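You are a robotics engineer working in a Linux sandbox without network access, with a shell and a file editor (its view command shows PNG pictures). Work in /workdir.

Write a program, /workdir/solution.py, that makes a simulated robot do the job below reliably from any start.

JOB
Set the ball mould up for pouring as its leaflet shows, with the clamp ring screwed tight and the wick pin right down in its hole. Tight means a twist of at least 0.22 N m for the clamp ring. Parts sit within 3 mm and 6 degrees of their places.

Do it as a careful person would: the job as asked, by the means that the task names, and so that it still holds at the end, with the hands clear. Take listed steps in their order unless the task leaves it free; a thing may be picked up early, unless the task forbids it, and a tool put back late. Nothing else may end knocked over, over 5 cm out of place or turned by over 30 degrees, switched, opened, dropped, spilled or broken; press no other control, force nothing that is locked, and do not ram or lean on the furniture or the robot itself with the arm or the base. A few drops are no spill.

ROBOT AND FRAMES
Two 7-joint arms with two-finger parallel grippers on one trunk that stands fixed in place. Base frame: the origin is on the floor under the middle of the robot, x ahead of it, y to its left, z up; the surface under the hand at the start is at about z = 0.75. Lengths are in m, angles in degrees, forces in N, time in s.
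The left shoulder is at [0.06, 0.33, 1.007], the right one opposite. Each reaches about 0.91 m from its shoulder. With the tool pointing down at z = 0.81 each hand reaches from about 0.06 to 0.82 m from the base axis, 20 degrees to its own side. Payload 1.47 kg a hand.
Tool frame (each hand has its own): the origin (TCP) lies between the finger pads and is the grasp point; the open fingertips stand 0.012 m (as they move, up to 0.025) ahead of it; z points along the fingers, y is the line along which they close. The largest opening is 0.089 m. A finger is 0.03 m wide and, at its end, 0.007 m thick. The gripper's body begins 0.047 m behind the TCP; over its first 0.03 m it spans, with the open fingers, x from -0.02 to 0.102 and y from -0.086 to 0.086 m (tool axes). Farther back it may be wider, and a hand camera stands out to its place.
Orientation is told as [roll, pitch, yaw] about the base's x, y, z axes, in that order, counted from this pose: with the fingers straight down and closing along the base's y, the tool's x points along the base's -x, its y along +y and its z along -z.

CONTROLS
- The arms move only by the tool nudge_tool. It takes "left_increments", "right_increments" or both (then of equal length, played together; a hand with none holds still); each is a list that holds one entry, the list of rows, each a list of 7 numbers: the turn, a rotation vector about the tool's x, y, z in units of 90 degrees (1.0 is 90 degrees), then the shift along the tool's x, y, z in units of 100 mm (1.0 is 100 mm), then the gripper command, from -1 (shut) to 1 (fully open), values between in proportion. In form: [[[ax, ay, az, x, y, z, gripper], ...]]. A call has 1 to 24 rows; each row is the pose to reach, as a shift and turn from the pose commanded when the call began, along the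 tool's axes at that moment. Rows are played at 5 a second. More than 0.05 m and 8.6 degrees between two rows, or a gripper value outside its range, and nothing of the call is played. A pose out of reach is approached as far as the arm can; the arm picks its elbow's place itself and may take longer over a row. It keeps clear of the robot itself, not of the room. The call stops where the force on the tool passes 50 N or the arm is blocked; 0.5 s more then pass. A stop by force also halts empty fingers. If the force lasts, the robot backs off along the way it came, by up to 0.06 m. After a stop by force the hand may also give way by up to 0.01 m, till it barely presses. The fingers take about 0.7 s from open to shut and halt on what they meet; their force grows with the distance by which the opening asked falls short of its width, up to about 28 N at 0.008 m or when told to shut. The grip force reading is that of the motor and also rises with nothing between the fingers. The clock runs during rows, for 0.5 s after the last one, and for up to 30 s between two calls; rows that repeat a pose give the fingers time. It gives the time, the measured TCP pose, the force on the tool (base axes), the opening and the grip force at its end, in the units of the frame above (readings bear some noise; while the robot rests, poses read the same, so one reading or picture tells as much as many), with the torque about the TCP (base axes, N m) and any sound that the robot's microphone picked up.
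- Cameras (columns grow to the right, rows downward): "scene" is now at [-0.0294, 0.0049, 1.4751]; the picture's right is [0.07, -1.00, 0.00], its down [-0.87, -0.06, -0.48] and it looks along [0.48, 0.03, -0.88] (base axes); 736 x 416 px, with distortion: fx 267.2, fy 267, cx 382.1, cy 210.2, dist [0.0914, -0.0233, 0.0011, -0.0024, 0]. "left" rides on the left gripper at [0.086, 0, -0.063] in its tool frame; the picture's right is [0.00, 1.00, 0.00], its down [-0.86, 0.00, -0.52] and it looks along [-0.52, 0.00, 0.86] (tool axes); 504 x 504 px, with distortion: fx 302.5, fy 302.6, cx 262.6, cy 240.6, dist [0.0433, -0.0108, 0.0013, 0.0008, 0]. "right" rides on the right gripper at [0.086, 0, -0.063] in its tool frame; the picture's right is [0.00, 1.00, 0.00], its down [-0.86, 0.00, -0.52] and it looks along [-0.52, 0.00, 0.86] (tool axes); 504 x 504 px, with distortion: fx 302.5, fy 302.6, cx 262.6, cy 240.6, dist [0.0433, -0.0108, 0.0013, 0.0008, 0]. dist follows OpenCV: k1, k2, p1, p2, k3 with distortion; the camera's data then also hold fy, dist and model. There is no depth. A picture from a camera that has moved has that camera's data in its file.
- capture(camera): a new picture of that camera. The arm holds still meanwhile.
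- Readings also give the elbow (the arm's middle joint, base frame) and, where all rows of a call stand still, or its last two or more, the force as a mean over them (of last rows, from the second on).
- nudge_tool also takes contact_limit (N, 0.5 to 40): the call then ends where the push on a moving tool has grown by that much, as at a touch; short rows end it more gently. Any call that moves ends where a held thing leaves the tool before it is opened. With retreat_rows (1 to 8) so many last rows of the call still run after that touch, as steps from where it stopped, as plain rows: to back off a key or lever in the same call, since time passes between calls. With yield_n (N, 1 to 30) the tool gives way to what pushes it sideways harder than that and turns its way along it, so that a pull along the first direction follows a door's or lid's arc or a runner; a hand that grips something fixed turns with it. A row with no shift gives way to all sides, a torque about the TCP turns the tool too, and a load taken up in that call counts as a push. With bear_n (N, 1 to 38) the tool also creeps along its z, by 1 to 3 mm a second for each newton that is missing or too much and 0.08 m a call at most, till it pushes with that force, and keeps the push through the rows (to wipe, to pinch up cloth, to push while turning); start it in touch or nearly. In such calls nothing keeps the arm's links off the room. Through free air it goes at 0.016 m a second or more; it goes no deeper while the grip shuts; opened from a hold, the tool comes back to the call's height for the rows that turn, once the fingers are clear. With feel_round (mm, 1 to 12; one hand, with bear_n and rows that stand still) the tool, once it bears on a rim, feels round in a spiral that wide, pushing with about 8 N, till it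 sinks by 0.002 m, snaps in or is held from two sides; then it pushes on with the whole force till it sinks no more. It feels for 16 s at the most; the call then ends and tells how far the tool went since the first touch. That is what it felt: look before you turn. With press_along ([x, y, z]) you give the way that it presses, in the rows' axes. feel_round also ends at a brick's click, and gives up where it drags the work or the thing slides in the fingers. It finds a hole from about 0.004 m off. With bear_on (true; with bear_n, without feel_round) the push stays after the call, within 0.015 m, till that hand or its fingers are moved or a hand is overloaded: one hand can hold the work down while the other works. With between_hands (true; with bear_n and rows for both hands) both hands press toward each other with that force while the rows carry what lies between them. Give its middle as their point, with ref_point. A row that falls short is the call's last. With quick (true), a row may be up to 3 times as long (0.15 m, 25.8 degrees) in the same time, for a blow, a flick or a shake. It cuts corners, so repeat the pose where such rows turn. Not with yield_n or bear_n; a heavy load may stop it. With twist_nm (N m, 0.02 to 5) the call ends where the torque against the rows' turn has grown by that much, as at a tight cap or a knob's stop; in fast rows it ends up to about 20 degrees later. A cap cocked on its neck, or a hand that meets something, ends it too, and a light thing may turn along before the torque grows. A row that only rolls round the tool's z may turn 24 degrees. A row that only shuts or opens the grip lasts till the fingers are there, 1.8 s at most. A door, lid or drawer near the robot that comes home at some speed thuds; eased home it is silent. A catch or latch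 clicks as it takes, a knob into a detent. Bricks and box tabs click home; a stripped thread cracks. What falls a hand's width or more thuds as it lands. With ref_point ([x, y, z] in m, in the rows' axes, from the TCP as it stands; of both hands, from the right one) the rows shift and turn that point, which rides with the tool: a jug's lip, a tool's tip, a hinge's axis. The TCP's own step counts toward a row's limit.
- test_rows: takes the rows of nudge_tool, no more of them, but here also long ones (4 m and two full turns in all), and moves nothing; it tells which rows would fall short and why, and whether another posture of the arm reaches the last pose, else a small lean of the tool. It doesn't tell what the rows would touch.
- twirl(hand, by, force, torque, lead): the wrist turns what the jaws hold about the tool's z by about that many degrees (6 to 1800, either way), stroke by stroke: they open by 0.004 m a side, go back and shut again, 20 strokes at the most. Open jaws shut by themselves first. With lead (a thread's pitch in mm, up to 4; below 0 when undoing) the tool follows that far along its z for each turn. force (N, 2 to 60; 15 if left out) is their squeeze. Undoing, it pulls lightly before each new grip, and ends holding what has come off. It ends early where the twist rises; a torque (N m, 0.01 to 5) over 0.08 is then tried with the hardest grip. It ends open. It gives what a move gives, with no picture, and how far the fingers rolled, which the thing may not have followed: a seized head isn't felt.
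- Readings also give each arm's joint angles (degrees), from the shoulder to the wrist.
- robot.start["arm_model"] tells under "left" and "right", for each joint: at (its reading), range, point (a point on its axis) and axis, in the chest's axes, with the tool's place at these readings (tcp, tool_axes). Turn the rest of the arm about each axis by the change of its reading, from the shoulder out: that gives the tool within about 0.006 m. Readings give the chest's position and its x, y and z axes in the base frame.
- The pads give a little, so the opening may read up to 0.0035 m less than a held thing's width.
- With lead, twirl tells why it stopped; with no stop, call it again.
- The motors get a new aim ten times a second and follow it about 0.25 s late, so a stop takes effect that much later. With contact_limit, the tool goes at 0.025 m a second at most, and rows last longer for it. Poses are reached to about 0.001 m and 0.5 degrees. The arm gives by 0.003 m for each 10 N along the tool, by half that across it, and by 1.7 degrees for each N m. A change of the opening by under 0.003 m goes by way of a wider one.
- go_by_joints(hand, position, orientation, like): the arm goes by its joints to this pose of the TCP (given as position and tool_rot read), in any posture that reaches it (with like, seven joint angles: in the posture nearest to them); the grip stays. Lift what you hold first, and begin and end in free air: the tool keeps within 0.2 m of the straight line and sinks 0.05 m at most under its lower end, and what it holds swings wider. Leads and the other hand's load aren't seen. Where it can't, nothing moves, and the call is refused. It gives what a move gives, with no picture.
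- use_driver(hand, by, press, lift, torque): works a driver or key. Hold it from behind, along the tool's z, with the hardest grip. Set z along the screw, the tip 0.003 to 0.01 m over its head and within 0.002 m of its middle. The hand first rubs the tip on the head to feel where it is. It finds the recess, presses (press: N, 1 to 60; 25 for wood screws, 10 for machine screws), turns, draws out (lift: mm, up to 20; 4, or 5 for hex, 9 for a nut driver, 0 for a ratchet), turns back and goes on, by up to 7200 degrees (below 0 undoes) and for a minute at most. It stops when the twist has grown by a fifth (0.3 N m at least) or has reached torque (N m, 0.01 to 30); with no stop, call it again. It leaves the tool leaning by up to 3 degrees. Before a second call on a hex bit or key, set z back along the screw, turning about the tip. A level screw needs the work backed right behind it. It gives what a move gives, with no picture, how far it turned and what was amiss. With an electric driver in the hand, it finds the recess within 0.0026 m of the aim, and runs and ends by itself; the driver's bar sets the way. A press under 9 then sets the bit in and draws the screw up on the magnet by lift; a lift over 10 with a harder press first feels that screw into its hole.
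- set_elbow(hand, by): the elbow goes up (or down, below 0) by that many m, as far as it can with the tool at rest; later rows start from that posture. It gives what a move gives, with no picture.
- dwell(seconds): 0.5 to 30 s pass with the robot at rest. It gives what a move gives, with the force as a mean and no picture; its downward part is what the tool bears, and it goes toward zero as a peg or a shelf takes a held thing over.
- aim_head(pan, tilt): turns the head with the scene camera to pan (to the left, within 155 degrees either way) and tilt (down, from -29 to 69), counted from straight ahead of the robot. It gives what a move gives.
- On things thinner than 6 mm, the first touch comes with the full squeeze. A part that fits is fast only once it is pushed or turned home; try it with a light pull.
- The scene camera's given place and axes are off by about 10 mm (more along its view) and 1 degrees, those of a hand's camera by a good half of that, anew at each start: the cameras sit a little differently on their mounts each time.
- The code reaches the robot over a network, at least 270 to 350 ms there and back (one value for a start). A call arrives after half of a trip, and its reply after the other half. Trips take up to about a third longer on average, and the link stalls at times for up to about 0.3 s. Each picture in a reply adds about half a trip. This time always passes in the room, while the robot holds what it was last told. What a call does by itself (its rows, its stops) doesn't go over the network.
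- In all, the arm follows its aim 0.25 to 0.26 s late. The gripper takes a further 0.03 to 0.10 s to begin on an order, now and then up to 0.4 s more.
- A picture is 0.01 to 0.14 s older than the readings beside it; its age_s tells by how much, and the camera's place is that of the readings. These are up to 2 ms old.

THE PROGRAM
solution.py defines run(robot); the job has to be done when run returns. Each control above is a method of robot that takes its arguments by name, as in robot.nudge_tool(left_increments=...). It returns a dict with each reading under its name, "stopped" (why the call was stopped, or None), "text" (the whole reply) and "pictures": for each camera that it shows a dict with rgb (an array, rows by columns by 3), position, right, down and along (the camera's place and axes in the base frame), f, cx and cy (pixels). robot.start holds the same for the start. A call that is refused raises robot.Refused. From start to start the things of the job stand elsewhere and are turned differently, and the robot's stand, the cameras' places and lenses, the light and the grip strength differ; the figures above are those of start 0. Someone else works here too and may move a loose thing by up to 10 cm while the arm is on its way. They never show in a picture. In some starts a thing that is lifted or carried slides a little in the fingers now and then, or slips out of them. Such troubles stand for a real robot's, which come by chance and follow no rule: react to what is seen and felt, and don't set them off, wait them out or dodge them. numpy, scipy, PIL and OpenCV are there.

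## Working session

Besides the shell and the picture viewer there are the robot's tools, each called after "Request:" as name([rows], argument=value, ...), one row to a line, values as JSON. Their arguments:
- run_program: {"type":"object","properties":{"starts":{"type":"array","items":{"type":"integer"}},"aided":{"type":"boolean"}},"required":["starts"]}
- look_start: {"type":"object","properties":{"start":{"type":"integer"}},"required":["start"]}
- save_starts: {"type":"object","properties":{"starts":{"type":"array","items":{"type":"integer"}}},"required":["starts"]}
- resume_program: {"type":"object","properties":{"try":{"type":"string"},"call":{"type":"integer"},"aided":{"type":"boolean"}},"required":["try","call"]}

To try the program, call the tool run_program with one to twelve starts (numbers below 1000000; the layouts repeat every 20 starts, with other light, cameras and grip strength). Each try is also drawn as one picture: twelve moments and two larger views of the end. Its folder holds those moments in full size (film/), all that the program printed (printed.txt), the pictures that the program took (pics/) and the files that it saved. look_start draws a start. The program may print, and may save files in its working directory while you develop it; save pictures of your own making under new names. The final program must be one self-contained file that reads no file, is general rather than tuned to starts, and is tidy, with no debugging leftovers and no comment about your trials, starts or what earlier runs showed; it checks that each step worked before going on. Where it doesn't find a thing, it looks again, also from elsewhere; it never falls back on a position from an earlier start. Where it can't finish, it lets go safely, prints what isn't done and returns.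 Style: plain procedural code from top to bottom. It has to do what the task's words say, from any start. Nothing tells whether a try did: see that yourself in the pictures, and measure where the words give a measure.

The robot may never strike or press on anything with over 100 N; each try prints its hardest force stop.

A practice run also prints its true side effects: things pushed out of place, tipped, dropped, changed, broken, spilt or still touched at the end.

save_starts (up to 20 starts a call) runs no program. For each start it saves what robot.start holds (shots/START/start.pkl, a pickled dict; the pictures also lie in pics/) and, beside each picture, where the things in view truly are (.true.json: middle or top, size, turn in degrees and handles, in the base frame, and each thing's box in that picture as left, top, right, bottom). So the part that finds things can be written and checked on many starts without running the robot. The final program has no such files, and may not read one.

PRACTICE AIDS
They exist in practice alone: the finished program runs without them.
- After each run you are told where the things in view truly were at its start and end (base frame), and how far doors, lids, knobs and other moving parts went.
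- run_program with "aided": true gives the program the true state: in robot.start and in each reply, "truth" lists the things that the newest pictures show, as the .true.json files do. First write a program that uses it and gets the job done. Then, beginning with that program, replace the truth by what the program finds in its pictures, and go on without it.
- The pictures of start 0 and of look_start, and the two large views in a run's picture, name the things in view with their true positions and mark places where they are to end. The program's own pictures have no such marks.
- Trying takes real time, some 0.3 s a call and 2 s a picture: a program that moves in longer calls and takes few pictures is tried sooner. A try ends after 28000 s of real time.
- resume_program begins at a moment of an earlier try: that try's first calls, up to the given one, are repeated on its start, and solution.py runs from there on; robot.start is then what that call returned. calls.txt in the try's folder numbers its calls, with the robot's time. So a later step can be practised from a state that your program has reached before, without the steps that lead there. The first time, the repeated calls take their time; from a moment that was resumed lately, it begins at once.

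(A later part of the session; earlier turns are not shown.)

```bash
cd /workdir/dev; cat vis.py
```

```text
"""Sets the ball mould up for pouring: lower half into the stand, seal, upper half, clamp ring tight, wick pin.

The parts are found by fitting their outlines to the hand cameras' pictures. Each is looked at before it is gripped,
in the fingers and in its seat; one that has moved, slid or fallen is found again and fitted anew.

A thing is a dict of name, at (the middle of its foot) and axes (columns, z along its axis). A view (cam) is a dict
of pic, at and axes. Lengths are in m, in the base frame, unless told otherwise.
"""
import itertools
import math

import cv2
import numpy as np
from scipy.optimize import least_squares
from scipy.spatial.transform import Rotation as Rot

TABLE = 0.75
UP = np.array([0.0, 0.0, 1.0])
DOWN_POSE = np.diag([-1.0, 1.0, -1.0])

# Round shapes, as radius and height over the foot in mm: the body's section, its sharp rims and its straight walls.
# The head is the pin's head alone; the rest carries the seal and the block carries the pin.
SHAPES = {
    'stand': dict(
        body=[(0, 0), (45, 0), (45, 8), (26, 8), (26, 44), (25, 45), (23, 45), (23, 8), (0, 8)],
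        rims=[(22.95, 44.9), (25.8, 8)],
        walls=[(25.8, 10, 25.8, 42)]),
    'lower': dict(
        body=[(0, 0), (20.5, 0), (22, 1.5), (22, 22), (26, 22), (26, 30), (22, 30), (22, 40), (21, 41),
              (19.3, 41), (17, 31), (10, 24), (0, 21)],
        rims=[(19.3, 40.7), (22.1, 39.9), (26.05, 29.9), (22.05, 29.9), (26, 21.8), (21.9, 1.5), (3.2, 21.4)],
        walls=[(26, 23, 26, 29), (22, 3, 22, 20), (22, 31, 22, 39)]),
    'seal': dict(
        body=[(22.6, 0), (26, 0), (26, 5), (22.6, 5)],
        rims=[(25.95, 4.9), (22.6, 4.7), (25.9, 0.1), (22.6, 0)],
        walls=[(25.9, 1, 25.9, 4)]),
    'upper': dict(
        body=[(0, 0), (26, 0), (26, 8.5), (22, 8.5), (20.5, 15), (16.5, 22), (11.2, 26), (11.2, 41), (15, 48),
              (12.3, 48), (7.5, 40), (7.5, 20), (0, 20)],
        rims=[(15.05, 47.7), (12.35, 47.7), (26.1, 8.5), (22.2, 8.5), (26.05, -0.2), (11.3, 25.5)],
        walls=[(26, 1, 26, 7), (11.2, 27, 11.2, 40), (11.8, 42, 14.6, 47)]),
    'ring': dict(
        body=[(26.4, 0), (29.5, 0), (29.5, 35), (23, 35), (23, 32), (26.4, 32)],
        rims=[(23.05, 34.9), (29.25, 34.8), (29.3, 0), (26.4, 0.7)],
        walls=[(29.7, 2, 29.7, 33)]),
    'pin': dict(
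        body=[(0, 0), (1.5, 0), (1.5, 82), (6, 82), (6, 98), (0, 98)],
        rims=[(5.8, 96.9), (5.8, 82.7)],
        walls=[(5.85, 84, 5.85, 96), (1.45, 2, 1.45, 80)]),
    'head': dict(
        body=[(0, 82), (6, 82), (6, 98), (0, 98)],
        rims=[(5.8, 96.9), (5.8, 82.7)],
        walls=[(5.85, 84, 5.85, 96)]),
    'rest': dict(
        body=[(0, 0), (32, 0), (32, 7.5), (24, 7.5), (24, 18), (20, 18), (20, 21.5), (0, 21.5)],
        rims=[(31.75, 7.4), (31.9, 0), (19.7, 21.4)], walls=[]),
    'block': dict(body=[(0, 0), (28, 0), (28, 34), (0, 34)], rims=[], walls=[]),
}
PLATE, PLATE_TOP, BOLT_AT, BOLT_R, BOLT_TOP = 44.7, 7.2, 35.9, 3.8, 8.5
CELL = 0.25

# Looks: the colour, patches (radius and height in mm) that show it, the middle and the radii (blob) of the coloured area,
# the holder, the heights at which the foot rests, and the tilt at which the part lies on its side.
# Grip: the width, the narrowest hold, the gap between the open fingers, and the heights over the foot of the fingertips
# (hold) and of the gripped band (pivot).
# Fit: the foot's height over the table where it meets its guide (entry) and where it sits (seat), and how far above the
# seat the fingers may have to let go (drop).
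PARTS = {
    'lower': dict(title='lower mould half', height=0.041,
                  colour='metal', patches=[(8, 30), (15, 38), (21, 40)], middle=0.03, blob=(0.022,), rests=[0.0], lies=79,
                  width=0.052, narrow=0.044, gap=0.074, hold=0.014, pivot=0.026,
                  entry=0.045, seat=0.023, drop=0.0115),
    'seal': dict(title='seal', height=0.005, holder='rest',
                 colour='red', patches=[(24.3, 4)], middle=0.004, blob=(0.028, 0.02), rests=[0.018, 0.0], lies=90,
                 width=0.052, narrow=0.052, gap=0.074, hold=-0.007, pivot=0.0025,
                 entry=0.064, seat=0.053, drop=0.0105),
    'upper': dict(title='upper mould half', height=0.048,
                  colour='metal', patches=[(24, 8), (13, 47), (9, 40)], middle=0.022, blob=(0.022,), rests=[0.0], lies=105.5,
                  width=0.030, narrow=0.030, gap=0.052, hold=0.029, pivot=0.047,
                  entry=0.064, seat=0.058, drop=0.002),
    'ring': dict(title='clamp ring', height=0.035,
                 colour='black', patches=[(26, 33), (28, 25)], middle=0.025, blob=(0.031, 0.018), rests=[0.0], lies=90,
                 width=0.060, narrow=0.060, gap=0.082, hold=0.014, pivot=0.024,
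                 entry=0.067, seat=0.0425, drop=0.002),
    'pin': dict(title='wick pin', height=0.098, holder='block',
                colour='yellow', patches=[(3, 87), (3, 94)], middle=0.09, blob=(0.005,), rests=[0.008], lies=87,
                width=0.012, narrow=0.012, gap=0.034, hold=0.081, pivot=0.09,
                entry=0.06, seat=0.027, drop=0.01),
}
ORDER = ('lower', 'seal', 'upper', 'ring', 'pin')
TORQUE = 0.35
RING_DOWN = 0.036  # height of the ring's foot once it is screwed down

# Grips for parts that are upside down, and for the lying pin: by its head, shifted toward its top, or else by its shaft.
UPSET_GRIPS = {
    'lower': [dict(width=0.044, narrow=0.044, gap=0.066, hold=-0.006, pivot=0.004)],
    'upper': [dict(width=0.052, narrow=0.052, gap=0.074, hold=-0.006, pivot=0.004)],
    'ring': [dict(width=0.060, narrow=0.060, gap=0.082, hold=-0.001, pivot=0.009)],
    'pin': [dict(width=0.012, narrow=0.012, gap=0.022, hold=0.08, pivot=0.09, shift=0.005),
            dict(width=0.012, narrow=0.012, gap=0.022, hold=0.08, pivot=0.09, shift=0.012),
            dict(width=0.003, narrow=0.003, gap=0.013, hold=0.052, pivot=0.062),
            dict(width=0.003, narrow=0.003, gap=0.013, hold=0.03, pivot=0.04)],
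}

LEAFLET_WIDTH, LEAFLET_HEIGHT, LEAFLET_LEAN = 0.42, 0.265, math.radians(20)
MAP_CELL, MAP_SIZE = 0.004, 240
SURE = 0.42  # least merit of a fit that counts as the part

SIDE = {'left': 1, 'right': -1}
SHOULDER = {hand: np.array([0.06, 0.33 * side, 1.007]) for hand, side in SIDE.items()}
ARM, WRIST, WRIST_OFFSET = 0.649, 0.247, 0.076
READY_JOINTS = (28, 5, 0, 100, 0, 85, -150)
OPEN = 0.089
CAMERA_AT = np.array([0.086, 0.0, -0.063])
CAMERA_AXES = np.array([[0, 1, 0], [-0.8552, 0, -0.5182], [-0.5182, 0, 0.8552]]).T

# Views round the stand for the left hand, mirrored for the right: (dx, dy, pitch) and (yaw, pitch, dx, dy, z).
SURVEY_VIEWS = ((-0.17, 0.13, 17), (-0.03, 0.13, 5))
CALIBRATION_VIEWS = ((20, -20, -0.08, 0.0, 0.91), (-40, 10, -0.02, -0.04, 0.90), (-40, -15, 0.0, 0.08, 0.90),
                     (95, 0, -0.07, 0.03, 0.90), (95, -20, 0.01, -0.05, 0.91))

state = {}


# ---- Geometry and pictures -----------------------------------------------------------------------------------

def unit(v):
    return v / np.maximum(np.linalg.norm(v, axis=-1, keepdims=True), 1e-12)


def turn(vec):
    return Rot.from_rotvec(vec).as_matrix()


def swing(start, end):
    """The smallest turn that takes one direction to another."""
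    return Rot.align_vectors([unit(end)], [start])[0].as_matrix()


def solid(name):
    """The shape's section as a mask over height and radius, a little inside its surface."""
    shape = SHAPES[name]
    if 'raster' not in shape:
        img = np.zeros((480, 240), np.uint8)
        section = np.array(shape['body'], float) / CELL + [0, 20]
        cv2.fillPoly(img, [np.round(section).astype(np.int32)], 1)
        shape['raster'] = cv2.erode(img, np.ones((5, 5), np.uint8), borderType=cv2.BORDER_REPLICATE) > 0
    return shape['raster']


def camera(pic, mount=np.zeros(6)):
    """The view of a picture, corrected by the shift and turn with which the camera sits on its mount."""
    u, _, vt = np.linalg.svd(np.stack([pic['right'], pic['down'], pic['along']], 1))
    axes = u @ vt
    return dict(pic=pic, at=np.asarray(pic['position']) + axes @ mount[:3], axes=axes @ turn(mount[3:]))


def project(cam, points):
    """The pixels at which the view shows these points."""
    pic = cam['pic']
    q = (np.asarray(points) - cam['at']) @ cam['axes']
    depth = np.maximum(q[..., 2], 1e-3)
    x, y = np.clip(q[..., 0] / depth, -1.9, 1.9), np.clip(q[..., 1] / depth, -1.9, 1.9)
    k1, k2, p1, p2, k3 = pic.get('dist', np.zeros(5))
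    r2 = np.minimum(x * x + y * y, 3.0)
    k = 1 + r2 * (k1 + r2 * (k2 + r2 * k3))
    xd = x * k + 2 * p1 * x * y + p2 * (r2 + 2 * x * x)
    yd = y * k + p1 * (r2 + 2 * y * y) + 2 * p2 * x * y
    return np.stack([pic['f'] * xd + pic['cx'], pic.get('fy', pic['f']) * yd + pic['cy']], -1)


def sample(img, px):
    """The image's values at these pixels."""
    flat = px.reshape(-1, 2).astype(np.float32)
    count = len(flat)
    flat = np.concatenate([flat, np.zeros((-count % 500 + 500, 2), np.float32)]).reshape(-1, 500, 2)
    out = cv2.remap(img, flat, None, cv2.INTER_LINEAR)
    return out.reshape((-1,) + img.shape[2:])[:count].reshape(px.shape[:-1] + img.shape[2:])


def slopes(pic):
    """The picture's gradients in each colour, evened out for brightness."""
    if 'slopes' not in pic:
        img = cv2.GaussianBlur(pic['rgb'].astype(np.float32), (0, 0), 0.6)
        level = np.sqrt(cv2.GaussianBlur(img.mean(2), (0, 0), 5) / 100 + 0.1)[..., None]
        pic['slopes'] = [cv2.Scharr(img, -1, *d) / 32 / level for d in ((1, 0), (0, 1))]
    return pic['slopes']


def contrast(pic, px, normal):
    """How sharply the picture changes at these pixels along these directions."""
    gx, gy = slopes(pic)
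    return np.linalg.norm(sample(gx, px) * normal[..., :1] + sample(gy, px) * normal[..., 1:], axis=-1)


def circle(r, z, count, x=0.0, y=0.0):
    """Points and tangents round a level circle."""
    a = np.arange(count) * 2 * np.pi / count
    return (np.stack([x + r * np.cos(a), y + r * np.sin(a), z + 0 * a], 1),
            np.stack([-np.sin(a), np.cos(a), 0 * a], 1))


def outline(thing, eye):
    """Points and tangents, in the thing's own frame, on the rims and walls that outline it from this eye."""
    shape = SHAPES[thing['name']]
    eye = (eye - thing['at']) @ thing['axes'] * 1000
    pieces = [circle(r, z, int(12 + 2.2 * r)) for r, z in shape['rims']]
    far, heading = math.hypot(eye[0], eye[1]), math.atan2(eye[1], eye[0])
    for r0, z0, r1, z1 in shape['walls']:
        s = (r1 - r0) / (z1 - z0)
        z = np.linspace(z0, z1, int(2 + (z1 - z0) / 1.5))
        r = r0 + s * (z - z0)
        c = (r + s * (eye[2] - z)) / max(far, 1e-6)
        z, r, c = z[abs(c) < 0.9], r[abs(c) < 0.9], c[abs(c) < 0.9]
        a = np.r_[heading + np.arccos(c), heading - np.arccos(c)]
        z, r = np.r_[z, z], np.r_[r, r]
        pieces.append((np.stack([r * np.cos(a), r * np.sin(a), z], 1),
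                       np.stack([s * np.cos(a), s * np.sin(a), 1 + 0 * a], 1)))
    if thing['name'] == 'stand':
        t = np.linspace(-0.93, 0.93, 24) * PLATE
        for k in range(4):
            quarter = turn(UP * k * np.pi / 2)
            near = (eye @ quarter)[0] > PLATE + 0.35 * eye[2]
            for z in (PLATE_TOP, 0.0) if near else (PLATE_TOP,):
                pieces.append((np.stack([PLATE + 0 * t, t, z + 0 * t], 1) @ quarter.T, np.tile(quarter[:, 1], (24, 1))))
            pieces.append(circle(BOLT_R, BOLT_TOP, 14, *(quarter @ [BOLT_AT, BOLT_AT, 0])[:2]))
    return np.concatenate([p for p, _ in pieces]) / 1000, np.concatenate([t for _, t in pieces])


def inside(points, things):
    """Which points lie within any of the things."""
    out = np.zeros(points.shape[:-1], bool)
    for thing in things:
        q = (points - thing['at']) @ thing['axes'] * (1000 / CELL)
        col = np.minimum(np.hypot(q[..., 0], q[..., 1]) + 0.5, 239).astype(int)
        level = np.clip(q[..., 2] + 20.5, 0, 479).astype(int)
        out |= solid(thing['name'])[level, col]
    return out


def hidden(points, eye, things):
    """Which points the things hide from this eye."""
    path = points[:, None] + unit(eye - points)[:, None] * np.r_[1:12:0.7, 12:110:1.5][:, None] / 1000
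    return inside(path, things).any(1)


def behind_fingers(cam, points):
    """Which points the gripper hides from its own camera."""
    pic = cam['pic']
    if 'tool' not in pic:
        return np.zeros(points.shape[:-1], bool)
    at, axes, width = pic['tool']
    eye, q = (cam['at'] - at) @ axes, (points - at) @ axes
    tip = 0.026 - 0.012 * (width / 0.089) ** 2
    out = np.zeros(points.shape[:-1], bool)
    for half, inner, outer, front in ((0.0165, width / 2 - 0.001, width / 2 + 0.011, tip),
                                      (0.018, width / 2 - 0.001, width / 2 + 0.03, tip - 0.02),
                                      (0.025, 0.0, 0.09, -0.04)):
        for side in (1, -1):
            way = (q - eye) * [1, side, 1] + 1e-9
            a = (np.array([-half, inner, -0.1]) - eye * [1, side, 1]) / way
            b = (np.array([half, outer, front]) - eye * [1, side, 1]) / way
            enter, leave = np.minimum(a, b).max(-1), np.maximum(a, b).min(-1)
            out |= (enter < leave) & (enter < 1) & (leave > 0)
    return out


def in_view(cam, points):
    px = project(cam, points)
    rows, cols = cam['pic']['rgb'].shape[:2]
    framed = (px > 4).all(-1) & (px[..., 0] < cols - 5) & (px[..., 1] < rows - 5)
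    return framed & ((points - cam['at']) @ cam['axes'][:, 2] > 0.02) & ~behind_fingers(cam, points)


def visible_edges(cam, thing, others=()):
    """The outline's visible points in the thing's own frame, with their pixels and their normals in the picture."""
    own, tangent = outline(thing, cam['at'])
    points = thing['at'] + own @ thing['axes'].T
    keep = in_view(cam, points) & ~hidden(points, cam['at'], [thing, *others])
    own, points, tangent = own[keep], points[keep], tangent[keep] @ thing['axes'].T
    px = project(cam, points)
    along = unit(project(cam, points + tangent * 1e-4) - px)
    return own, px, np.stack([-along[:, 1], along[:, 0]], 1)


def snap(pic, px, normal, reach):
    """For each pixel the best edge within reach along its normal, and how clear that edge is."""
    steps = np.arange(-reach - 0.5, reach + 0.6, 0.5)
    c = contrast(pic, px[:, None] + normal[:, None] * steps[:, None], normal[:, None])
    mid = c[:, 1:-1]
    peak = (mid >= c[:, :-2]) & (mid > c[:, 2:])
    merit = peak * mid / (mid + 8) * np.exp(-0.5 * (steps[1:-1] / (0.8 * reach)) ** 2)
    k, i = merit.argmax(1), np.arange(len(px))
    at = px + normal * steps[k + 1][:, None]
    a, b, c = contrast(pic, at + normal * np.array([-0.8, 0, 0.8])[:, None, None], normal)
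    shift = np.clip(0.4 * (c - a) / np.maximum(2 * b - a - c, 1e-3), -0.5, 0.5)
    weight = (merit[i, k] > 0) * np.clip((b - 2.5) / 10, 0, 1)
    return at + normal * shift[:, None], weight


def thing_at(name, at, axes=np.eye(3)):
    return dict(name=name, at=np.array(at, float), axes=axes)


def moved(thing, x, frame=np.eye(3), pivot=0.0):
    """The thing shifted by x[:3] and turned by x[3:] along this frame's axes, about the point at this height on its axis."""
    spin = turn(frame @ x[3:6])
    arm = thing['axes'][:, 2] * pivot
    return thing_at(thing['name'], thing['at'] + frame @ x[:3] + arm - spin @ arm, spin @ thing['axes'])


def adjust(build, sigma, reaches, x=None):
    """Finds the x for which the outlines of build(x), a list of (view, thing, other things), lie on the pictures' edges.
    Sigma tells how freely each entry may change. Returns x and its support: the share of the outlines that found an edge."""
    sigma = np.asarray(sigma, float)
    x = np.zeros(len(sigma)) if x is None else np.array(x, float)
    free = np.flatnonzero(sigma)
    for reach in reaches:
        views = build(x)
        edges = [visible_edges(*view) for view in views]
        snaps = [snap(cam['pic'], px, normal, reach) for (cam, *_), (_, px, normal) in zip(views, edges)]

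        def misses(views):
            return np.concatenate([((project(cam, thing['at'] + own @ thing['axes'].T) - goal) * normal).sum(1)
                                   for (cam, thing, _), (own, _, normal), (goal, _) in zip(views, edges, snaps)])

        miss, weight = misses(views), np.concatenate([w for _, w in snaps])
        if len(miss) < 12:
            return x, 0.0
        slope = np.stack([(misses(build(x + np.eye(len(x))[k] * 1e-5)) - miss) / 1e-5 for k in free], 1)
        step = np.zeros(len(free))
        for spread in np.geomspace(reach, 0.35 * reach, 8):
            w = weight / (1 + ((miss + slope @ step) / spread) ** 2)
            step = -np.linalg.solve(slope.T @ (slope * w[:, None]) + np.diag(sigma[free] ** -2.0),
                                    slope.T @ (w * miss) + x[free] / sigma[free] ** 2)
        x[free] += step
    return x, float(np.mean((abs(miss + slope @ step) < 0.7) * np.minimum(3 * weight, 1)))


def edge_field(pic, blur):
    """Each pixel's edge direction as a vector of twice its angle, near 1 long on a clear edge."""
    if ('field', blur) not in pic:
        gx, gy = slopes(pic)
        xx, xy, yy = (gx * gx).sum(-1), (gx * gy).sum(-1), (gy * gy).sum(-1)
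        field = np.stack([xx - yy, 2 * xy], -1) / (xx + yy + 60)[..., None]
        pic['field', blur] = cv2.GaussianBlur(field, (0, 0), blur) if blur else field
    return pic['field', blur]


def edge_scores(thing, cams, shifts, others=(), blur=0):
    """For each shift of the thing: how well the pictures' edges run along its outline."""
    total, count = np.zeros(len(shifts)), 0
    for cam in cams:
        own, _, normal = visible_edges(cam, thing, others)
        every = 1 + len(own) // (70 if blur else 220)
        own, (nx, ny) = own[::every], normal[::every].T
        field = sample(edge_field(cam['pic'], blur), project(cam, thing['at'] + own @ thing['axes'].T + shifts[:, None]))
        total += field[..., 0] @ (nx * nx - ny * ny) + field[..., 1] @ (2 * nx * ny)
        count += len(own)
    return total / max(count, 30)


def lattice(reach, step, first=(1, 0, 0), second=(0, 1, 0)):
    """Shifts on a square grid."""
    t = np.arange(-round(reach / step), round(reach / step) + 1) * step
    return (t[:, None, None] * np.array(first) + t[None, :, None] * np.array(second)).reshape(-1, 3)


def locate(thing, cams, reach, others=(), sigma=(0.003, 0.003, 0, 0, 0, 0)):
    """Finds a thing that may be this far to the side of where it is taken to be; returns it with its support."""
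    shifts = lattice(reach, min(max(reach / 10, 0.0006), 0.0015))
    start = thing_at(thing['name'], thing['at'] + shifts[edge_scores(thing, cams, shifts, others).argmax()], thing['axes'])
    x, support = adjust(lambda x: [(cam, moved(start, x), others) for cam in cams], sigma, (2.5, 1.5, 1.0))
    return moved(start, x), support


def colour(pic, kind):
    """The mask of a kind of colour, judged against the green table so that the light's tint does not matter."""
    if 'colours' not in pic:
        img = cv2.GaussianBlur(pic['rgb'].astype(np.float32), (0, 0), 0.9) + 3
        r, g, b = np.moveaxis(img, -1, 0)
        cloth = (g > 1.06 * r) & (g > 1.03 * b) & (g > 35)
        table = np.median(img[cloth], 0) if cloth.sum() > 2000 else np.array([92, 120, 95.0])
        light, red, blue = g / table[1], 0.86 * r / g * table[1] / table[0], 0.79 * b / g * table[1] / table[2]
        green = (red > 0.7) & (red < 0.95) & (blue > 0.66) & (blue < 0.88) & (light > 0.2)
        grey = ~green & (red > 0.85) & (red < 1.45) & (blue > 0.83) & (blue < 1.2)
        pic['colours'] = dict(
            table=green, metal=grey & (light > 0.3), paper=grey & (light > 0.7),
            black=(light < 0.3) & (red < 1.4) & (blue < 1.4) | grey & (light < 0.8) & (red < 1.08) & (blue > 0.92),
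            blue=(blue > 1.15 * red) & (blue > 1.12), red=(red > 1.75) & (blue > 0.55),
            yellow=(blue < 0.48) & (red > 0.95) & (red < 2.5) & (light > 0.08),
            wood=(red > 1.08) & (red < 1.7) & (blue > 0.5) & (blue < 0.83))
    return pic['colours'][kind].astype(np.float32)


# ---- Finding the stand, the leaflets and the parts -----------------------------------------------------------

def stand_hull(stand):
    """Points that span the stand's silhouette."""
    corners = [(x, y, z) for x in (-45, 45) for y in (-45, 45) for z in (1, 7)]
    return stand['at'] + np.concatenate([corners, circle(26, 44, 24)[0]]) @ stand['axes'].T / 1000


def calibrate(pics, guess):
    """Fits the camera's mount and the stand together, first to the blue silhouettes and then to the edges.
    Returns the mount, the stand and the support, or None."""
    ways = circle(1, 0, 24)[0][:, :2]
    seen = []
    for pic in pics:
        cam = camera(pic)
        count, labels, stats, middles = cv2.connectedComponentsWithStats(colour(pic, 'blue').astype(np.uint8))
        expected = project(cam, stand_hull(thing_at('stand', guess)))
        area = cv2.contourArea(cv2.convexHull(expected.astype(np.float32)))
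        off = np.linalg.norm(middles - expected.mean(0), axis=1)
        fits = (stats[:, 4] > 0.5 * area) & (stats[:, 4] < 1.5 * area) & (off < 0.7 * math.sqrt(area))
        if fits.any():
            blob = np.argwhere(labels == np.where(fits, off, np.inf).argmin())[:, ::-1]
            seen.append((pic, (blob @ ways.T).max(0)))
    if len(seen) < 3:
        return None

    def stand_of(x):
        return thing_at('stand', guess + x[6:9], turn(UP * x[9]))

    def misses(x):
        hull = stand_hull(stand_of(x))
        return np.concatenate([(project(camera(pic, x[:6]), hull) @ ways.T).max(0) - reach for pic, reach in seen]
                              + [x[:9] / sigma[:9]])

    sigma = np.array([0.01, 0.01, 0.01, 0.008, 0.008, 0.008, 0.05, 0.05, 0.001, 1])
    x = min((least_squares(misses, np.eye(10)[9] * yaw, loss='soft_l1', x_scale=sigma) for yaw in (-0.5, 0, 0.5)),
            key=lambda fit: fit.cost).x
    sigma[8] = 0.0003
    x, support = adjust(lambda x: [(camera(pic, x[:6]), stand_of(x), ()) for pic, _ in seen], sigma, (2.5, 1.5, 1.5, 1.0), x)
    return x[:6], stand_of(x), support
```

```bash
cd /workdir/dev; cat find.py hand.py
```

```text
def map_points(middle, z):
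    """A level grid of points round the middle."""
    t = (np.arange(MAP_SIZE) - MAP_SIZE / 2) * MAP_CELL
    x, y = np.meshgrid(middle[0] + t, middle[1] + t, indexing='ij')
    return np.stack([x, y, z + 0 * x], -1)


def share(cams, kind, points):
    """For each point: the views that see this colour there, and the views that see it at all."""
    hits, views = np.zeros(points.shape[:-1], np.float32), np.zeros(points.shape[:-1], np.float32)
    for cam in cams:
        seen = in_view(cam, points)
        hits += seen * sample(colour(cam['pic'], kind), project(cam, points))
        views += seen
    return hits, views


def fraction(cams, kind, points):
    """For each point: the fraction of its views that see this colour there."""
    hits, views = share(cams, kind, points)
    return hits / np.maximum(views, 1)


def disc(outer, inner=-1.0):
    """A kernel that averages the map over a disc or a ring."""
    t = np.arange(-math.ceil(outer / MAP_CELL), math.ceil(outer / MAP_CELL) + 1) * MAP_CELL
    r = np.hypot(t[:, None], t)
    kernel = ((r <= outer) & (r > inner)).astype(np.float32)
    return kernel / kernel.sum()


def spot_stand(cam):
    """Roughly where the head's view shows a blue thing of the stand's size on the table, or None."""
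    points = map_points([0.55, 0.0], TABLE + 0.02)
    blue, table = (fraction([cam], kind, points) > 0.5 for kind in ('blue', 'table'))
    count, labels, stats, _ = cv2.connectedComponentsWithStats(blue.astype(np.uint8))
    best, found = 0.5, None
    for k in range(1, count):
        area = stats[k, 4] * MAP_CELL ** 2
        if 0.004 < area < 0.016:
            blob = (labels == k).astype(np.uint8)
            around = cv2.dilate(blob, np.ones((11, 11), np.uint8)) > cv2.dilate(blob, np.ones((5, 5), np.uint8))
            merit = table[around].mean() * min(area / 0.007, 1)
            if merit > best:
                best, found = merit, points[blob > 0].mean(0) - UP * 0.02
    return found


def find_leaflets(cams, middle):
    """The leaflets beyond the middle, each by the straight edge on which its paper stands on the table."""
    points = map_points(middle, TABLE + 0.002)
    table, paper = fraction(cams, 'table', points), fraction(cams, 'paper', points)
    t = np.arange(MAP_SIZE) - MAP_SIZE / 2
    leaflets = []
    for _ in range(2):
        best, found = 0.15, None
        for yaw in np.radians(np.arange(-90, 90, 1.5)):
            axes = turn(UP * yaw)
            cells = (t[:, None, None] * axes[:2, 0] + t[:, None] * axes[:2, 1] + MAP_SIZE / 2)[..., ::-1]
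            near, far = sample(table, cells), sample(paper, cells)
            deep = cv2.blur(np.roll(far, -8, 0), (1, 13))
            edge = np.roll(near, 2, 0) * (far + np.roll(far, -1, 0)) / 2 * np.minimum(deep / 0.4, 1)
            edge -= 0.3 * np.roll(far, 1, 0)
            merit = cv2.blur(edge, (round(LEAFLET_WIDTH / MAP_CELL), 1), borderType=cv2.BORDER_CONSTANT) * (t[:, None] > 0)
            if merit.max() > best:
                i, j = np.unravel_index(merit.argmax(), merit.shape)
                best, found = merit.max(), thing_at('leaflet', middle + axes @ [t[i] - 1, t[j], 0] * MAP_CELL, axes)
        if found is None:
            break
        leaflets.append(found)
        table[under_leaflet(found, points, 0.03)] = 0
    return leaflets


def under_leaflet(leaflet, points, margin):
    q = (points - leaflet['at']) @ leaflet['axes']
    return (q[..., 0] > -margin) & (abs(q[..., 1]) < LEAFLET_WIDTH / 2 + margin)


def leaflet_points(leaflet):
    """Points on the leaflet's face."""
    y, z = np.meshgrid(np.linspace(-0.5, 0.5, 29) * LEAFLET_WIDTH, np.linspace(0, LEAFLET_HEIGHT, 18))
    return leaflet['at'] + np.stack([z * math.tan(LEAFLET_LEAN), y, z], -1).reshape(-1, 3) @ leaflet['axes'].T


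def map_table(cams, middle, leaflets, known):
    """Returns spots well inside the table's edge, and points that may belong to other things on it."""
    ground = map_points(middle, TABLE)
    hits, views = share(cams, 'table', ground)
    free = cv2.morphologyEx((hits > 0.6).astype(np.uint8), cv2.MORPH_OPEN, np.ones((2, 2), np.uint8))
    _, labels, stats, _ = cv2.connectedComponentsWithStats(free)
    top = np.argwhere(labels == 1 + stats[1:, 4].argmax())[:, ::-1].astype(np.int32)
    hull = cv2.fillConvexPoly(np.zeros_like(free), cv2.convexHull(top), 1)
    inset = cv2.distanceTransform(hull, cv2.DIST_L2, 3) * MAP_CELL
    for leaflet in leaflets:
        views[under_leaflet(leaflet, ground, 0.015)] = 0
    spots = ground[::5, ::5][((inset > 0.07) & (views > 0))[::5, ::5]]
    blocked = (inset > 0.014) & (free == 0) & (views > 0)
    for thing in known:
        radius = 0.07 if thing['name'] == 'stand' else 0.048
        blocked &= np.linalg.norm(ground[..., :2] - thing['at'][:2], axis=-1) > radius
    blocked = cv2.morphologyEx(blocked.astype(np.uint8), cv2.MORPH_OPEN, np.ones((3, 3), np.uint8)) > 0
    points = ground[::2, ::2][blocked[::2, ::2]]
    cloud = [points + UP * 0.015]
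    for z in (0.035, 0.06, 0.085, 0.11):
        points = points[share(cams, 'table', points + UP * z)[0] < 0.6]
        cloud.append(points + UP * z)
    return spots, np.concatenate(cloud)


def tilt_of(thing):
    return math.degrees(math.acos(np.clip(thing['axes'][2, 2], -1, 1)))


def middle_of(thing):
    return thing['at'] + thing['axes'][:, 2] * PARTS[thing['name']]['middle']


def body_points(thing):
    own = np.concatenate([circle(r, z, 12)[0] for r, z in SHAPES[thing['name']]['body']])
    return thing['at'] + own @ thing['axes'].T / 1000


def holder(thing):
    """A list of the holder that the part stands on, if it does."""
    part = PARTS[thing['name']]
    on_it = 'holder' in part and abs(thing['at'][2] - TABLE - part['rests'][0]) < 0.004 and tilt_of(thing) < 8
    return [thing_at(part['holder'], [*thing['at'][:2], TABLE])] if on_it else []


def coloured(thing, cams):
    """How well the colours agree with the part being there, from 0 to 1."""
    part = PARTS[thing['name']]
    checks = [(part['colour'], part['patches'])]
    if thing['name'] == 'seal' and holder(thing):
        checks.append(('wood', [(8, 2), (14, 2)]))
    agreement = 1.0
    for kind, patches in checks:
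        points = np.concatenate([circle(r, z, 16)[0] for r, z in patches]) / 1000
        hits, views = share(cams, kind, thing['at'] + points @ thing['axes'].T)
        agreement *= min(2 * hits.sum() / max(views.sum(), 8), 1.0)
    return agreement


def best_views(cams, point, count):
    """The views that show a point best: unhidden, from near and from above."""
    around = point + circle(0.03, 0, 8)[0]
    merit = [in_view(cam, around).mean() * unit(cam['at'] - point)[2] ** 2 / np.linalg.norm(cam['at'] - point) ** 0.5
             * (in_view(cam, around).mean() > 0.6) for cam in cams]
    return [cams[k] for k in np.argsort(merit)[::-1][:count] if merit[k] > 0]


def settle(thing, cams, reach):
    """Finds a part again that may be this far to the side of where it is taken to be."""
    lean = 0.01 * (thing['name'] == 'pin' and bool(holder(thing)))
    return locate(thing, cams, reach, holder(thing), (0.003, 0.003, 0, lean, lean, 0))


def blobs(name, cams, middle, height, taken, leaflets):
    """Spots at this height that have the part's colour and size, each with its merit."""
    part, points = PARTS[name], map_points(middle, TABLE + height)
    tint = fraction(cams, part['colour'], points)
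    beside = cv2.filter2D(fraction(cams, 'table', map_points(middle, TABLE)), -1, disc(0.075, 0.05))
    blob = cv2.filter2D(tint, -1, disc(*part['blob'])) - cv2.filter2D(tint, -1, disc(0.065, 0.045))
    blob *= np.clip(beside / 0.4, 0, 1) ** 2
    for leaflet in leaflets:
        blob[under_leaflet(leaflet, points, 0.0)] *= 0.3
    for spot in taken:
        blob[np.linalg.norm(points[..., :2] - spot[:2], axis=-1) < 0.036] = 0
    found = []
    while blob.max() > 0.08 and len(found) < 6:
        spot = points[np.unravel_index(blob.argmax(), blob.shape)]
        found.append((blob.max(), spot))
        blob[np.linalg.norm(points - spot, axis=-1) < 0.035] = 0
    return found


def find_upright(name, cams, middle, taken, leaflets):
    """The part standing on the table or on its holder, with its merit."""
    part, shifts, tried = PARTS[name], lattice(0.02, 0.002), []
    for rest in part['rests']:
        for _, spot in blobs(name, cams, middle, rest + part['middle'], taken, leaflets):
            views, thing = best_views(cams, spot, 3), thing_at(name, spot - UP * part['middle'])
            if views:
                scores = edge_scores(thing, views, shifts, holder(thing))
                thing['at'] += shifts[scores.argmax()]
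                tried.append((scores.max() * coloured(thing, views), thing, views))
    best, found = 0.0, None
    for _, thing, views in sorted(tried, key=lambda entry: -entry[0])[:3]:
        thing, support = settle(thing, views, 0.002)
        if support * coloured(thing, views) > best:
            best, found = support * coloured(thing, views), thing
    return found, best


def refine(guess, cams, others):
    """Fits a part's place and tilt to the views; returns it with its merit."""
    name = 'pin' if guess['name'] == 'head' else guess['name']
    frame, pivot = guess['axes'], PARTS[name]['middle']
    x, support = adjust(lambda x: [(cam, moved(guess, x, frame, pivot), others) for cam in cams],
                        (0.001, 0.001, 0.002, 0.03, 0.03, 0), (2.5, 1.5, 1.0))
    thing = dict(moved(guess, x, frame, pivot), name=name)
    return thing, support * coloured(thing, cams)


def find_on_stand(name, cams, stack):
    """The part upright on the stand, at its seat or above it, with its merit."""
    guess = thing_at('head' if name == 'pin' else name, stack[0]['at'] + UP * PARTS[name]['seat'])
    shifts = lattice(0.009 if name == 'pin' else 0.003, 0.001)
    shifts = (shifts + np.arange(-0.008 if name == 'ring' else -0.002, 0.0241, 0.001)[:, None, None] * UP).reshape(-1, 3)
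    guess['at'] += shifts[edge_scores(guess, cams, shifts, stack).argmax()]
    return refine(guess, cams, stack)


def fits_on_table(name, cams, spot, others):
    """Fits of the part on its side or upside down on the table near this spot, each with its merit."""
    part, tried = PARTS[name], []
    poses = [(part['lies'], heading) for heading in range(0, 360, 3 if name == 'pin' else 6)]
    for pose in poses + [(180, 0)] * (name not in ('seal', 'pin')):
        axes = Rot.from_euler('yz', pose, degrees=True).as_matrix()
        thing = thing_at(name, spot - axes[:, 2] * part['middle'], axes)
        thing['at'][2] += TABLE - body_points(thing)[:, 2].min()
        shifts = lattice(0.05, 0.002)
        shifts = shifts[may_be(name, middle_of(thing) + shifts, others)]
        if pose[0] < 180:
            shifts = shifts[fraction(cams, part['colour'], middle_of(thing) + shifts) > 0.6]
        if len(shifts):
            scores = edge_scores(thing, cams, shifts, others, 1.2)
            tried.append((scores.max() + (pose[0] == 180), dict(thing, at=thing['at'] + shifts[scores.argmax()])))
    fits = [locate(guess, cams, 0.002, others, (0.003, 0.003, 0, 0, 0, 0.05)) for guess in best_of(tried, 8)]
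    return [(thing, 1.12 * support * coloured(thing, cams)) for thing, support in fits]


def best_of(tried, count):
    """The guesses with the highest scores."""
    return [guess for _, guess in sorted(tried, key=lambda entry: -entry[0])[:count]]


def may_be(name, points, others):
    """Which points are clear of the other parts that have this part's colour."""
    clear = np.ones(points.shape[:-1], bool)
    for other in others:
        if other['name'] in PARTS and PARTS[other['name']]['colour'] == PARTS[name]['colour']:
            clear &= np.linalg.norm(points - middle_of(other), axis=-1) > 0.03
    return clear


def cube(reach, step):
    """Shifts on a cubic grid."""
    heights = np.arange(-reach, reach + step / 2, step)
    return (lattice(reach, step) + heights[:, None, None] * UP).reshape(-1, 3)


def tinted_points(name, cams, spot, top, others):
    """Points over a spot, up to this height, that have the part's colour in all views."""
    part, heights = PARTS[name], np.arange(0.002, top, 0.004)[:, None]
    points = lattice(0.04, 0.004) + heights[:, None] * UP + [*spot[:2], TABLE]
    tint = may_be(name, points, others) * 1.0
    for cam in cams:
        spread = 0.8 * part['blob'][0] * cam['pic']['f'] / np.linalg.norm(cam['at'] - spot)
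        tint *= sample(cv2.GaussianBlur(colour(cam['pic'], part['colour']), (0, 0), spread), project(cam, points)) + 0.02
    if name == 'pin':
        return points[tint >= np.sort(tint, None)[-100]]
    best_of_level = tint > np.sort(tint)[:, -120, None]
    return points[best_of_level & (heights < 0.034) | (tint >= np.sort(tint, None)[-600])]


def find_any_way(name, cams, spot, stack, props):
    """The part near this spot, however it lies on the table or leans on the stack or other props, with its merit."""
    part, thin = PARTS[name], name == 'pin'
    slack = 0.009 if thin else 0.004
    near = [prop for prop in stack + props if np.linalg.norm(spot[:2] - prop['at'][:2]) < 0.08]
    highest = slack + max([0.0] + [body_points(prop)[:, 2].max() - TABLE for prop in near])
    points = tinted_points(name, cams, spot, min(highest + (0.1 if thin else 0.034), 0.15), props)
    step, tried = math.radians(7 if thin else 14), []
    for tilt in np.arange(0, math.pi / (1 + (name == 'seal')) + 0.1, step):
        for heading in np.linspace(0, 2 * math.pi, max(round(2 * math.pi * math.sin(tilt) / step), 1), endpoint=False):
            axes = Rot.from_euler('yz', [tilt, heading]).as_matrix()
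            thing = thing_at(name, points[0] - axes[:, 2] * part['middle'], axes)
            own, shifts = body_points(thing), points - points[0]
            lowest = own[:, 2].min() + shifts[:, 2] - TABLE
            shifts = shifts[(lowest > -slack) & (lowest < highest)]
            shifts = shifts[inside(own[::5] + shifts[:, None], stack).mean(1) < (0.4 if thin else 0.2)]
            if len(shifts):
                scores = edge_scores(thing, cams, shifts, blur=2.5)
                tried.append((scores.max(), dict(thing, at=thing['at'] + shifts[scores.argmax()])))
    for keep, angle, shifts, blur in ((16, step / 2, cube(0.004, 0.002), 1.2), (8, step / 4, cube(0.002, 0.001), 0.6),
                                      (5, step / 8, cube(0.001, 0.001), 0)):
        guesses, tried = best_of(tried, keep), []
        for guess in guesses:
            turned = [moved(guess, np.r_[0, 0, 0, spin], guess['axes'], part['middle']) for spin in lattice(angle, angle)]
            scores = np.array([edge_scores(thing, cams, shifts, stack + props, blur) for thing in turned])
            i, k = np.unravel_index(scores.argmax(), scores.shape)
            tried.append((scores.max(), dict(turned[i], at=turned[i]['at'] + shifts[k])))
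    fits = [refine(guess, cams, stack + props) for _, guess in tried]
    fits += fits_on_table(name, cams, spot, stack + props)
    fits = [fit for fit in fits if inside(body_points(fit[0]), stack).mean() < (0.4 if thin else 0.1)]
    return max(fits, key=lambda fit: fit[1], default=(None, 0.0))


# ---- Seeing a part in the fingers ----------------------------------------------------------------------------

def fit_in_hand(cam, thing, frame):
    """Where a held part is, given where it was gripped: it may have slid or tilted between the pads.
    Returns the part and the share of its outline that the picture bears out."""
    pivot = PARTS['pin' if thing['name'] == 'head' else thing['name']]['pivot']
    slides = np.array([(x, 0, z) for x in range(-6, 7) for z in range(-6, 7)]) @ frame.T / 1000
    slides = np.concatenate([slides + UP * height for height in (-0.013, 0, 0.013)])
    sideways = np.linalg.norm(slides[:, :2], axis=1)
    tried = []
    for sway in np.radians(np.arange(-12, 13, 3)):
        for tilt in np.radians(np.arange(-24, 25, 3)):
            tilted = moved(thing, np.array([0, 0, 0, sway, tilt, 0]), frame, pivot)
            scores = edge_scores(tilted, [cam], slides) - 12 * sideways - 0.1 * math.hypot(sway, tilt)
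            tried.append((scores.max(), dict(tilted, at=tilted['at'] + slides[scores.argmax()])))
    guesses = [(thing, (0.0001, 0.0002, 0.0002, 0.0005, 0.0005, 0), 0.08)]
    guesses += [(guess, (0.0002, 0.0002, 0.002, 0.01, 0.02, 0), 0.0) for guess in best_of(tried, 3)]
    fits = []
    for guess, sigma, bonus in guesses:
        x, support = adjust(lambda x: [(cam, moved(guess, x, frame, pivot), ())], sigma, (2.5, 1.5, 1.0))
        fits.append((support + bonus, moved(guess, x, frame, pivot), support))
    _, found, support = max(fits, key=lambda entry: entry[0])
    return (found if differs(found, thing) else thing), support


def differs(thing, other, by=0.0025):
    tilted = thing['axes'][:, 2] @ other['axes'][:, 2] < math.cos(math.radians(2.5))
    return tilted or np.linalg.norm(thing['at'] - other['at']) > by


def shaft_evidence(cam, points, side):
    """From 0 to 1 for each point: how much the picture shows a thin bar running through it."""
    img = np.log(cv2.GaussianBlur(cam['pic']['rgb'].astype(np.float32), (0, 0), 0.7) + 25)
    strip = [sample(img, project(cam, points + side * across / 1000)) for across in (-4.0, -2.8, -0.8, 0, 0.8, 2.8, 4.0)]
    inner = np.minimum(*(np.linalg.norm(np.array(strip[2:5]) - strip[k], axis=-1).mean(0) for k in (1, 5)))
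    outer = (np.linalg.norm(strip[0] - strip[1], axis=-1) + np.linalg.norm(strip[6] - strip[5], axis=-1)) / 2
    bar = np.maximum(inner - 1.5 * outer - 0.6 * np.linalg.norm(strip[1] - strip[5], axis=-1), 0)
    return bar / (bar + 0.06)


def fit_pin(cams, pin):
    """Where the held pin is, given where it was gripped; the views and the pin are in the tool's frame.
    The end of the shaft gives the line of sight to the tip, and the head's outline gives the rest."""
    pivot, side, eye = PARTS['pin']['pivot'], np.array([0.0, 1.0, 0.0]), cams[0]['at']
    head, ray = middle_of(pin), unit(middle_of(pin) - eye)
    across = unit(np.cross(side, ray))
    across *= np.sign(across @ (pin['at'] - head))
    angles = np.radians(np.arange(14, 80, 0.25))[:, None]
    ends = head + pivot * (np.cos(angles) * ray + np.sin(angles) * across)
    rays = unit(ends - eye)
    along = np.arctan2(rays @ across, rays @ ray)
    grade = along / math.atan2((pin['at'] - eye) @ across, (pin['at'] - eye) @ ray)
    lines = np.array([ends + side * (near + lean * grade)[:, None] / 1000
                      for near in np.arange(-2, 2.1, 0.5) for lean in np.arange(-4, 4.1, 0.5)])
    evidence = np.mean([shaft_evidence(cam, lines, side) for cam in cams], 0)
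    gain = np.cumsum((evidence - 0.27) * np.gradient(along), axis=1)
    sight = unit(lines[np.unravel_index(gain.argmax(), gain.shape)] - eye)
    best, found = -np.inf, pin
    for x in np.arange(-4, 4.1, 1) / 1000:
        for slide in np.arange(-2, 14.1, 1) / 1000:
            middle = head - pin['axes'][:, 2] * slide + np.cross(side, pin['axes'][:, 2]) * x
            depth = (middle - eye) @ sight
            tip = eye + sight * (depth + math.sqrt(max(pivot ** 2 - np.sum((middle - eye) ** 2) + depth ** 2, 0)))
            axes = swing(pin['axes'][:, 2], middle - tip) @ pin['axes']
            guess = thing_at('head', middle - axes[:, 2] * pivot, axes)
            score = edge_scores(guess, cams, side * np.arange(-1, 1.1, 0.5)[:, None] / 1000).max()
            score -= 30 * abs(x) + 8 * abs(slide)
            if score > best:
                best, found = score, dict(guess, name='pin')
    return found if differs(found, pin, 0.004) else pin
```

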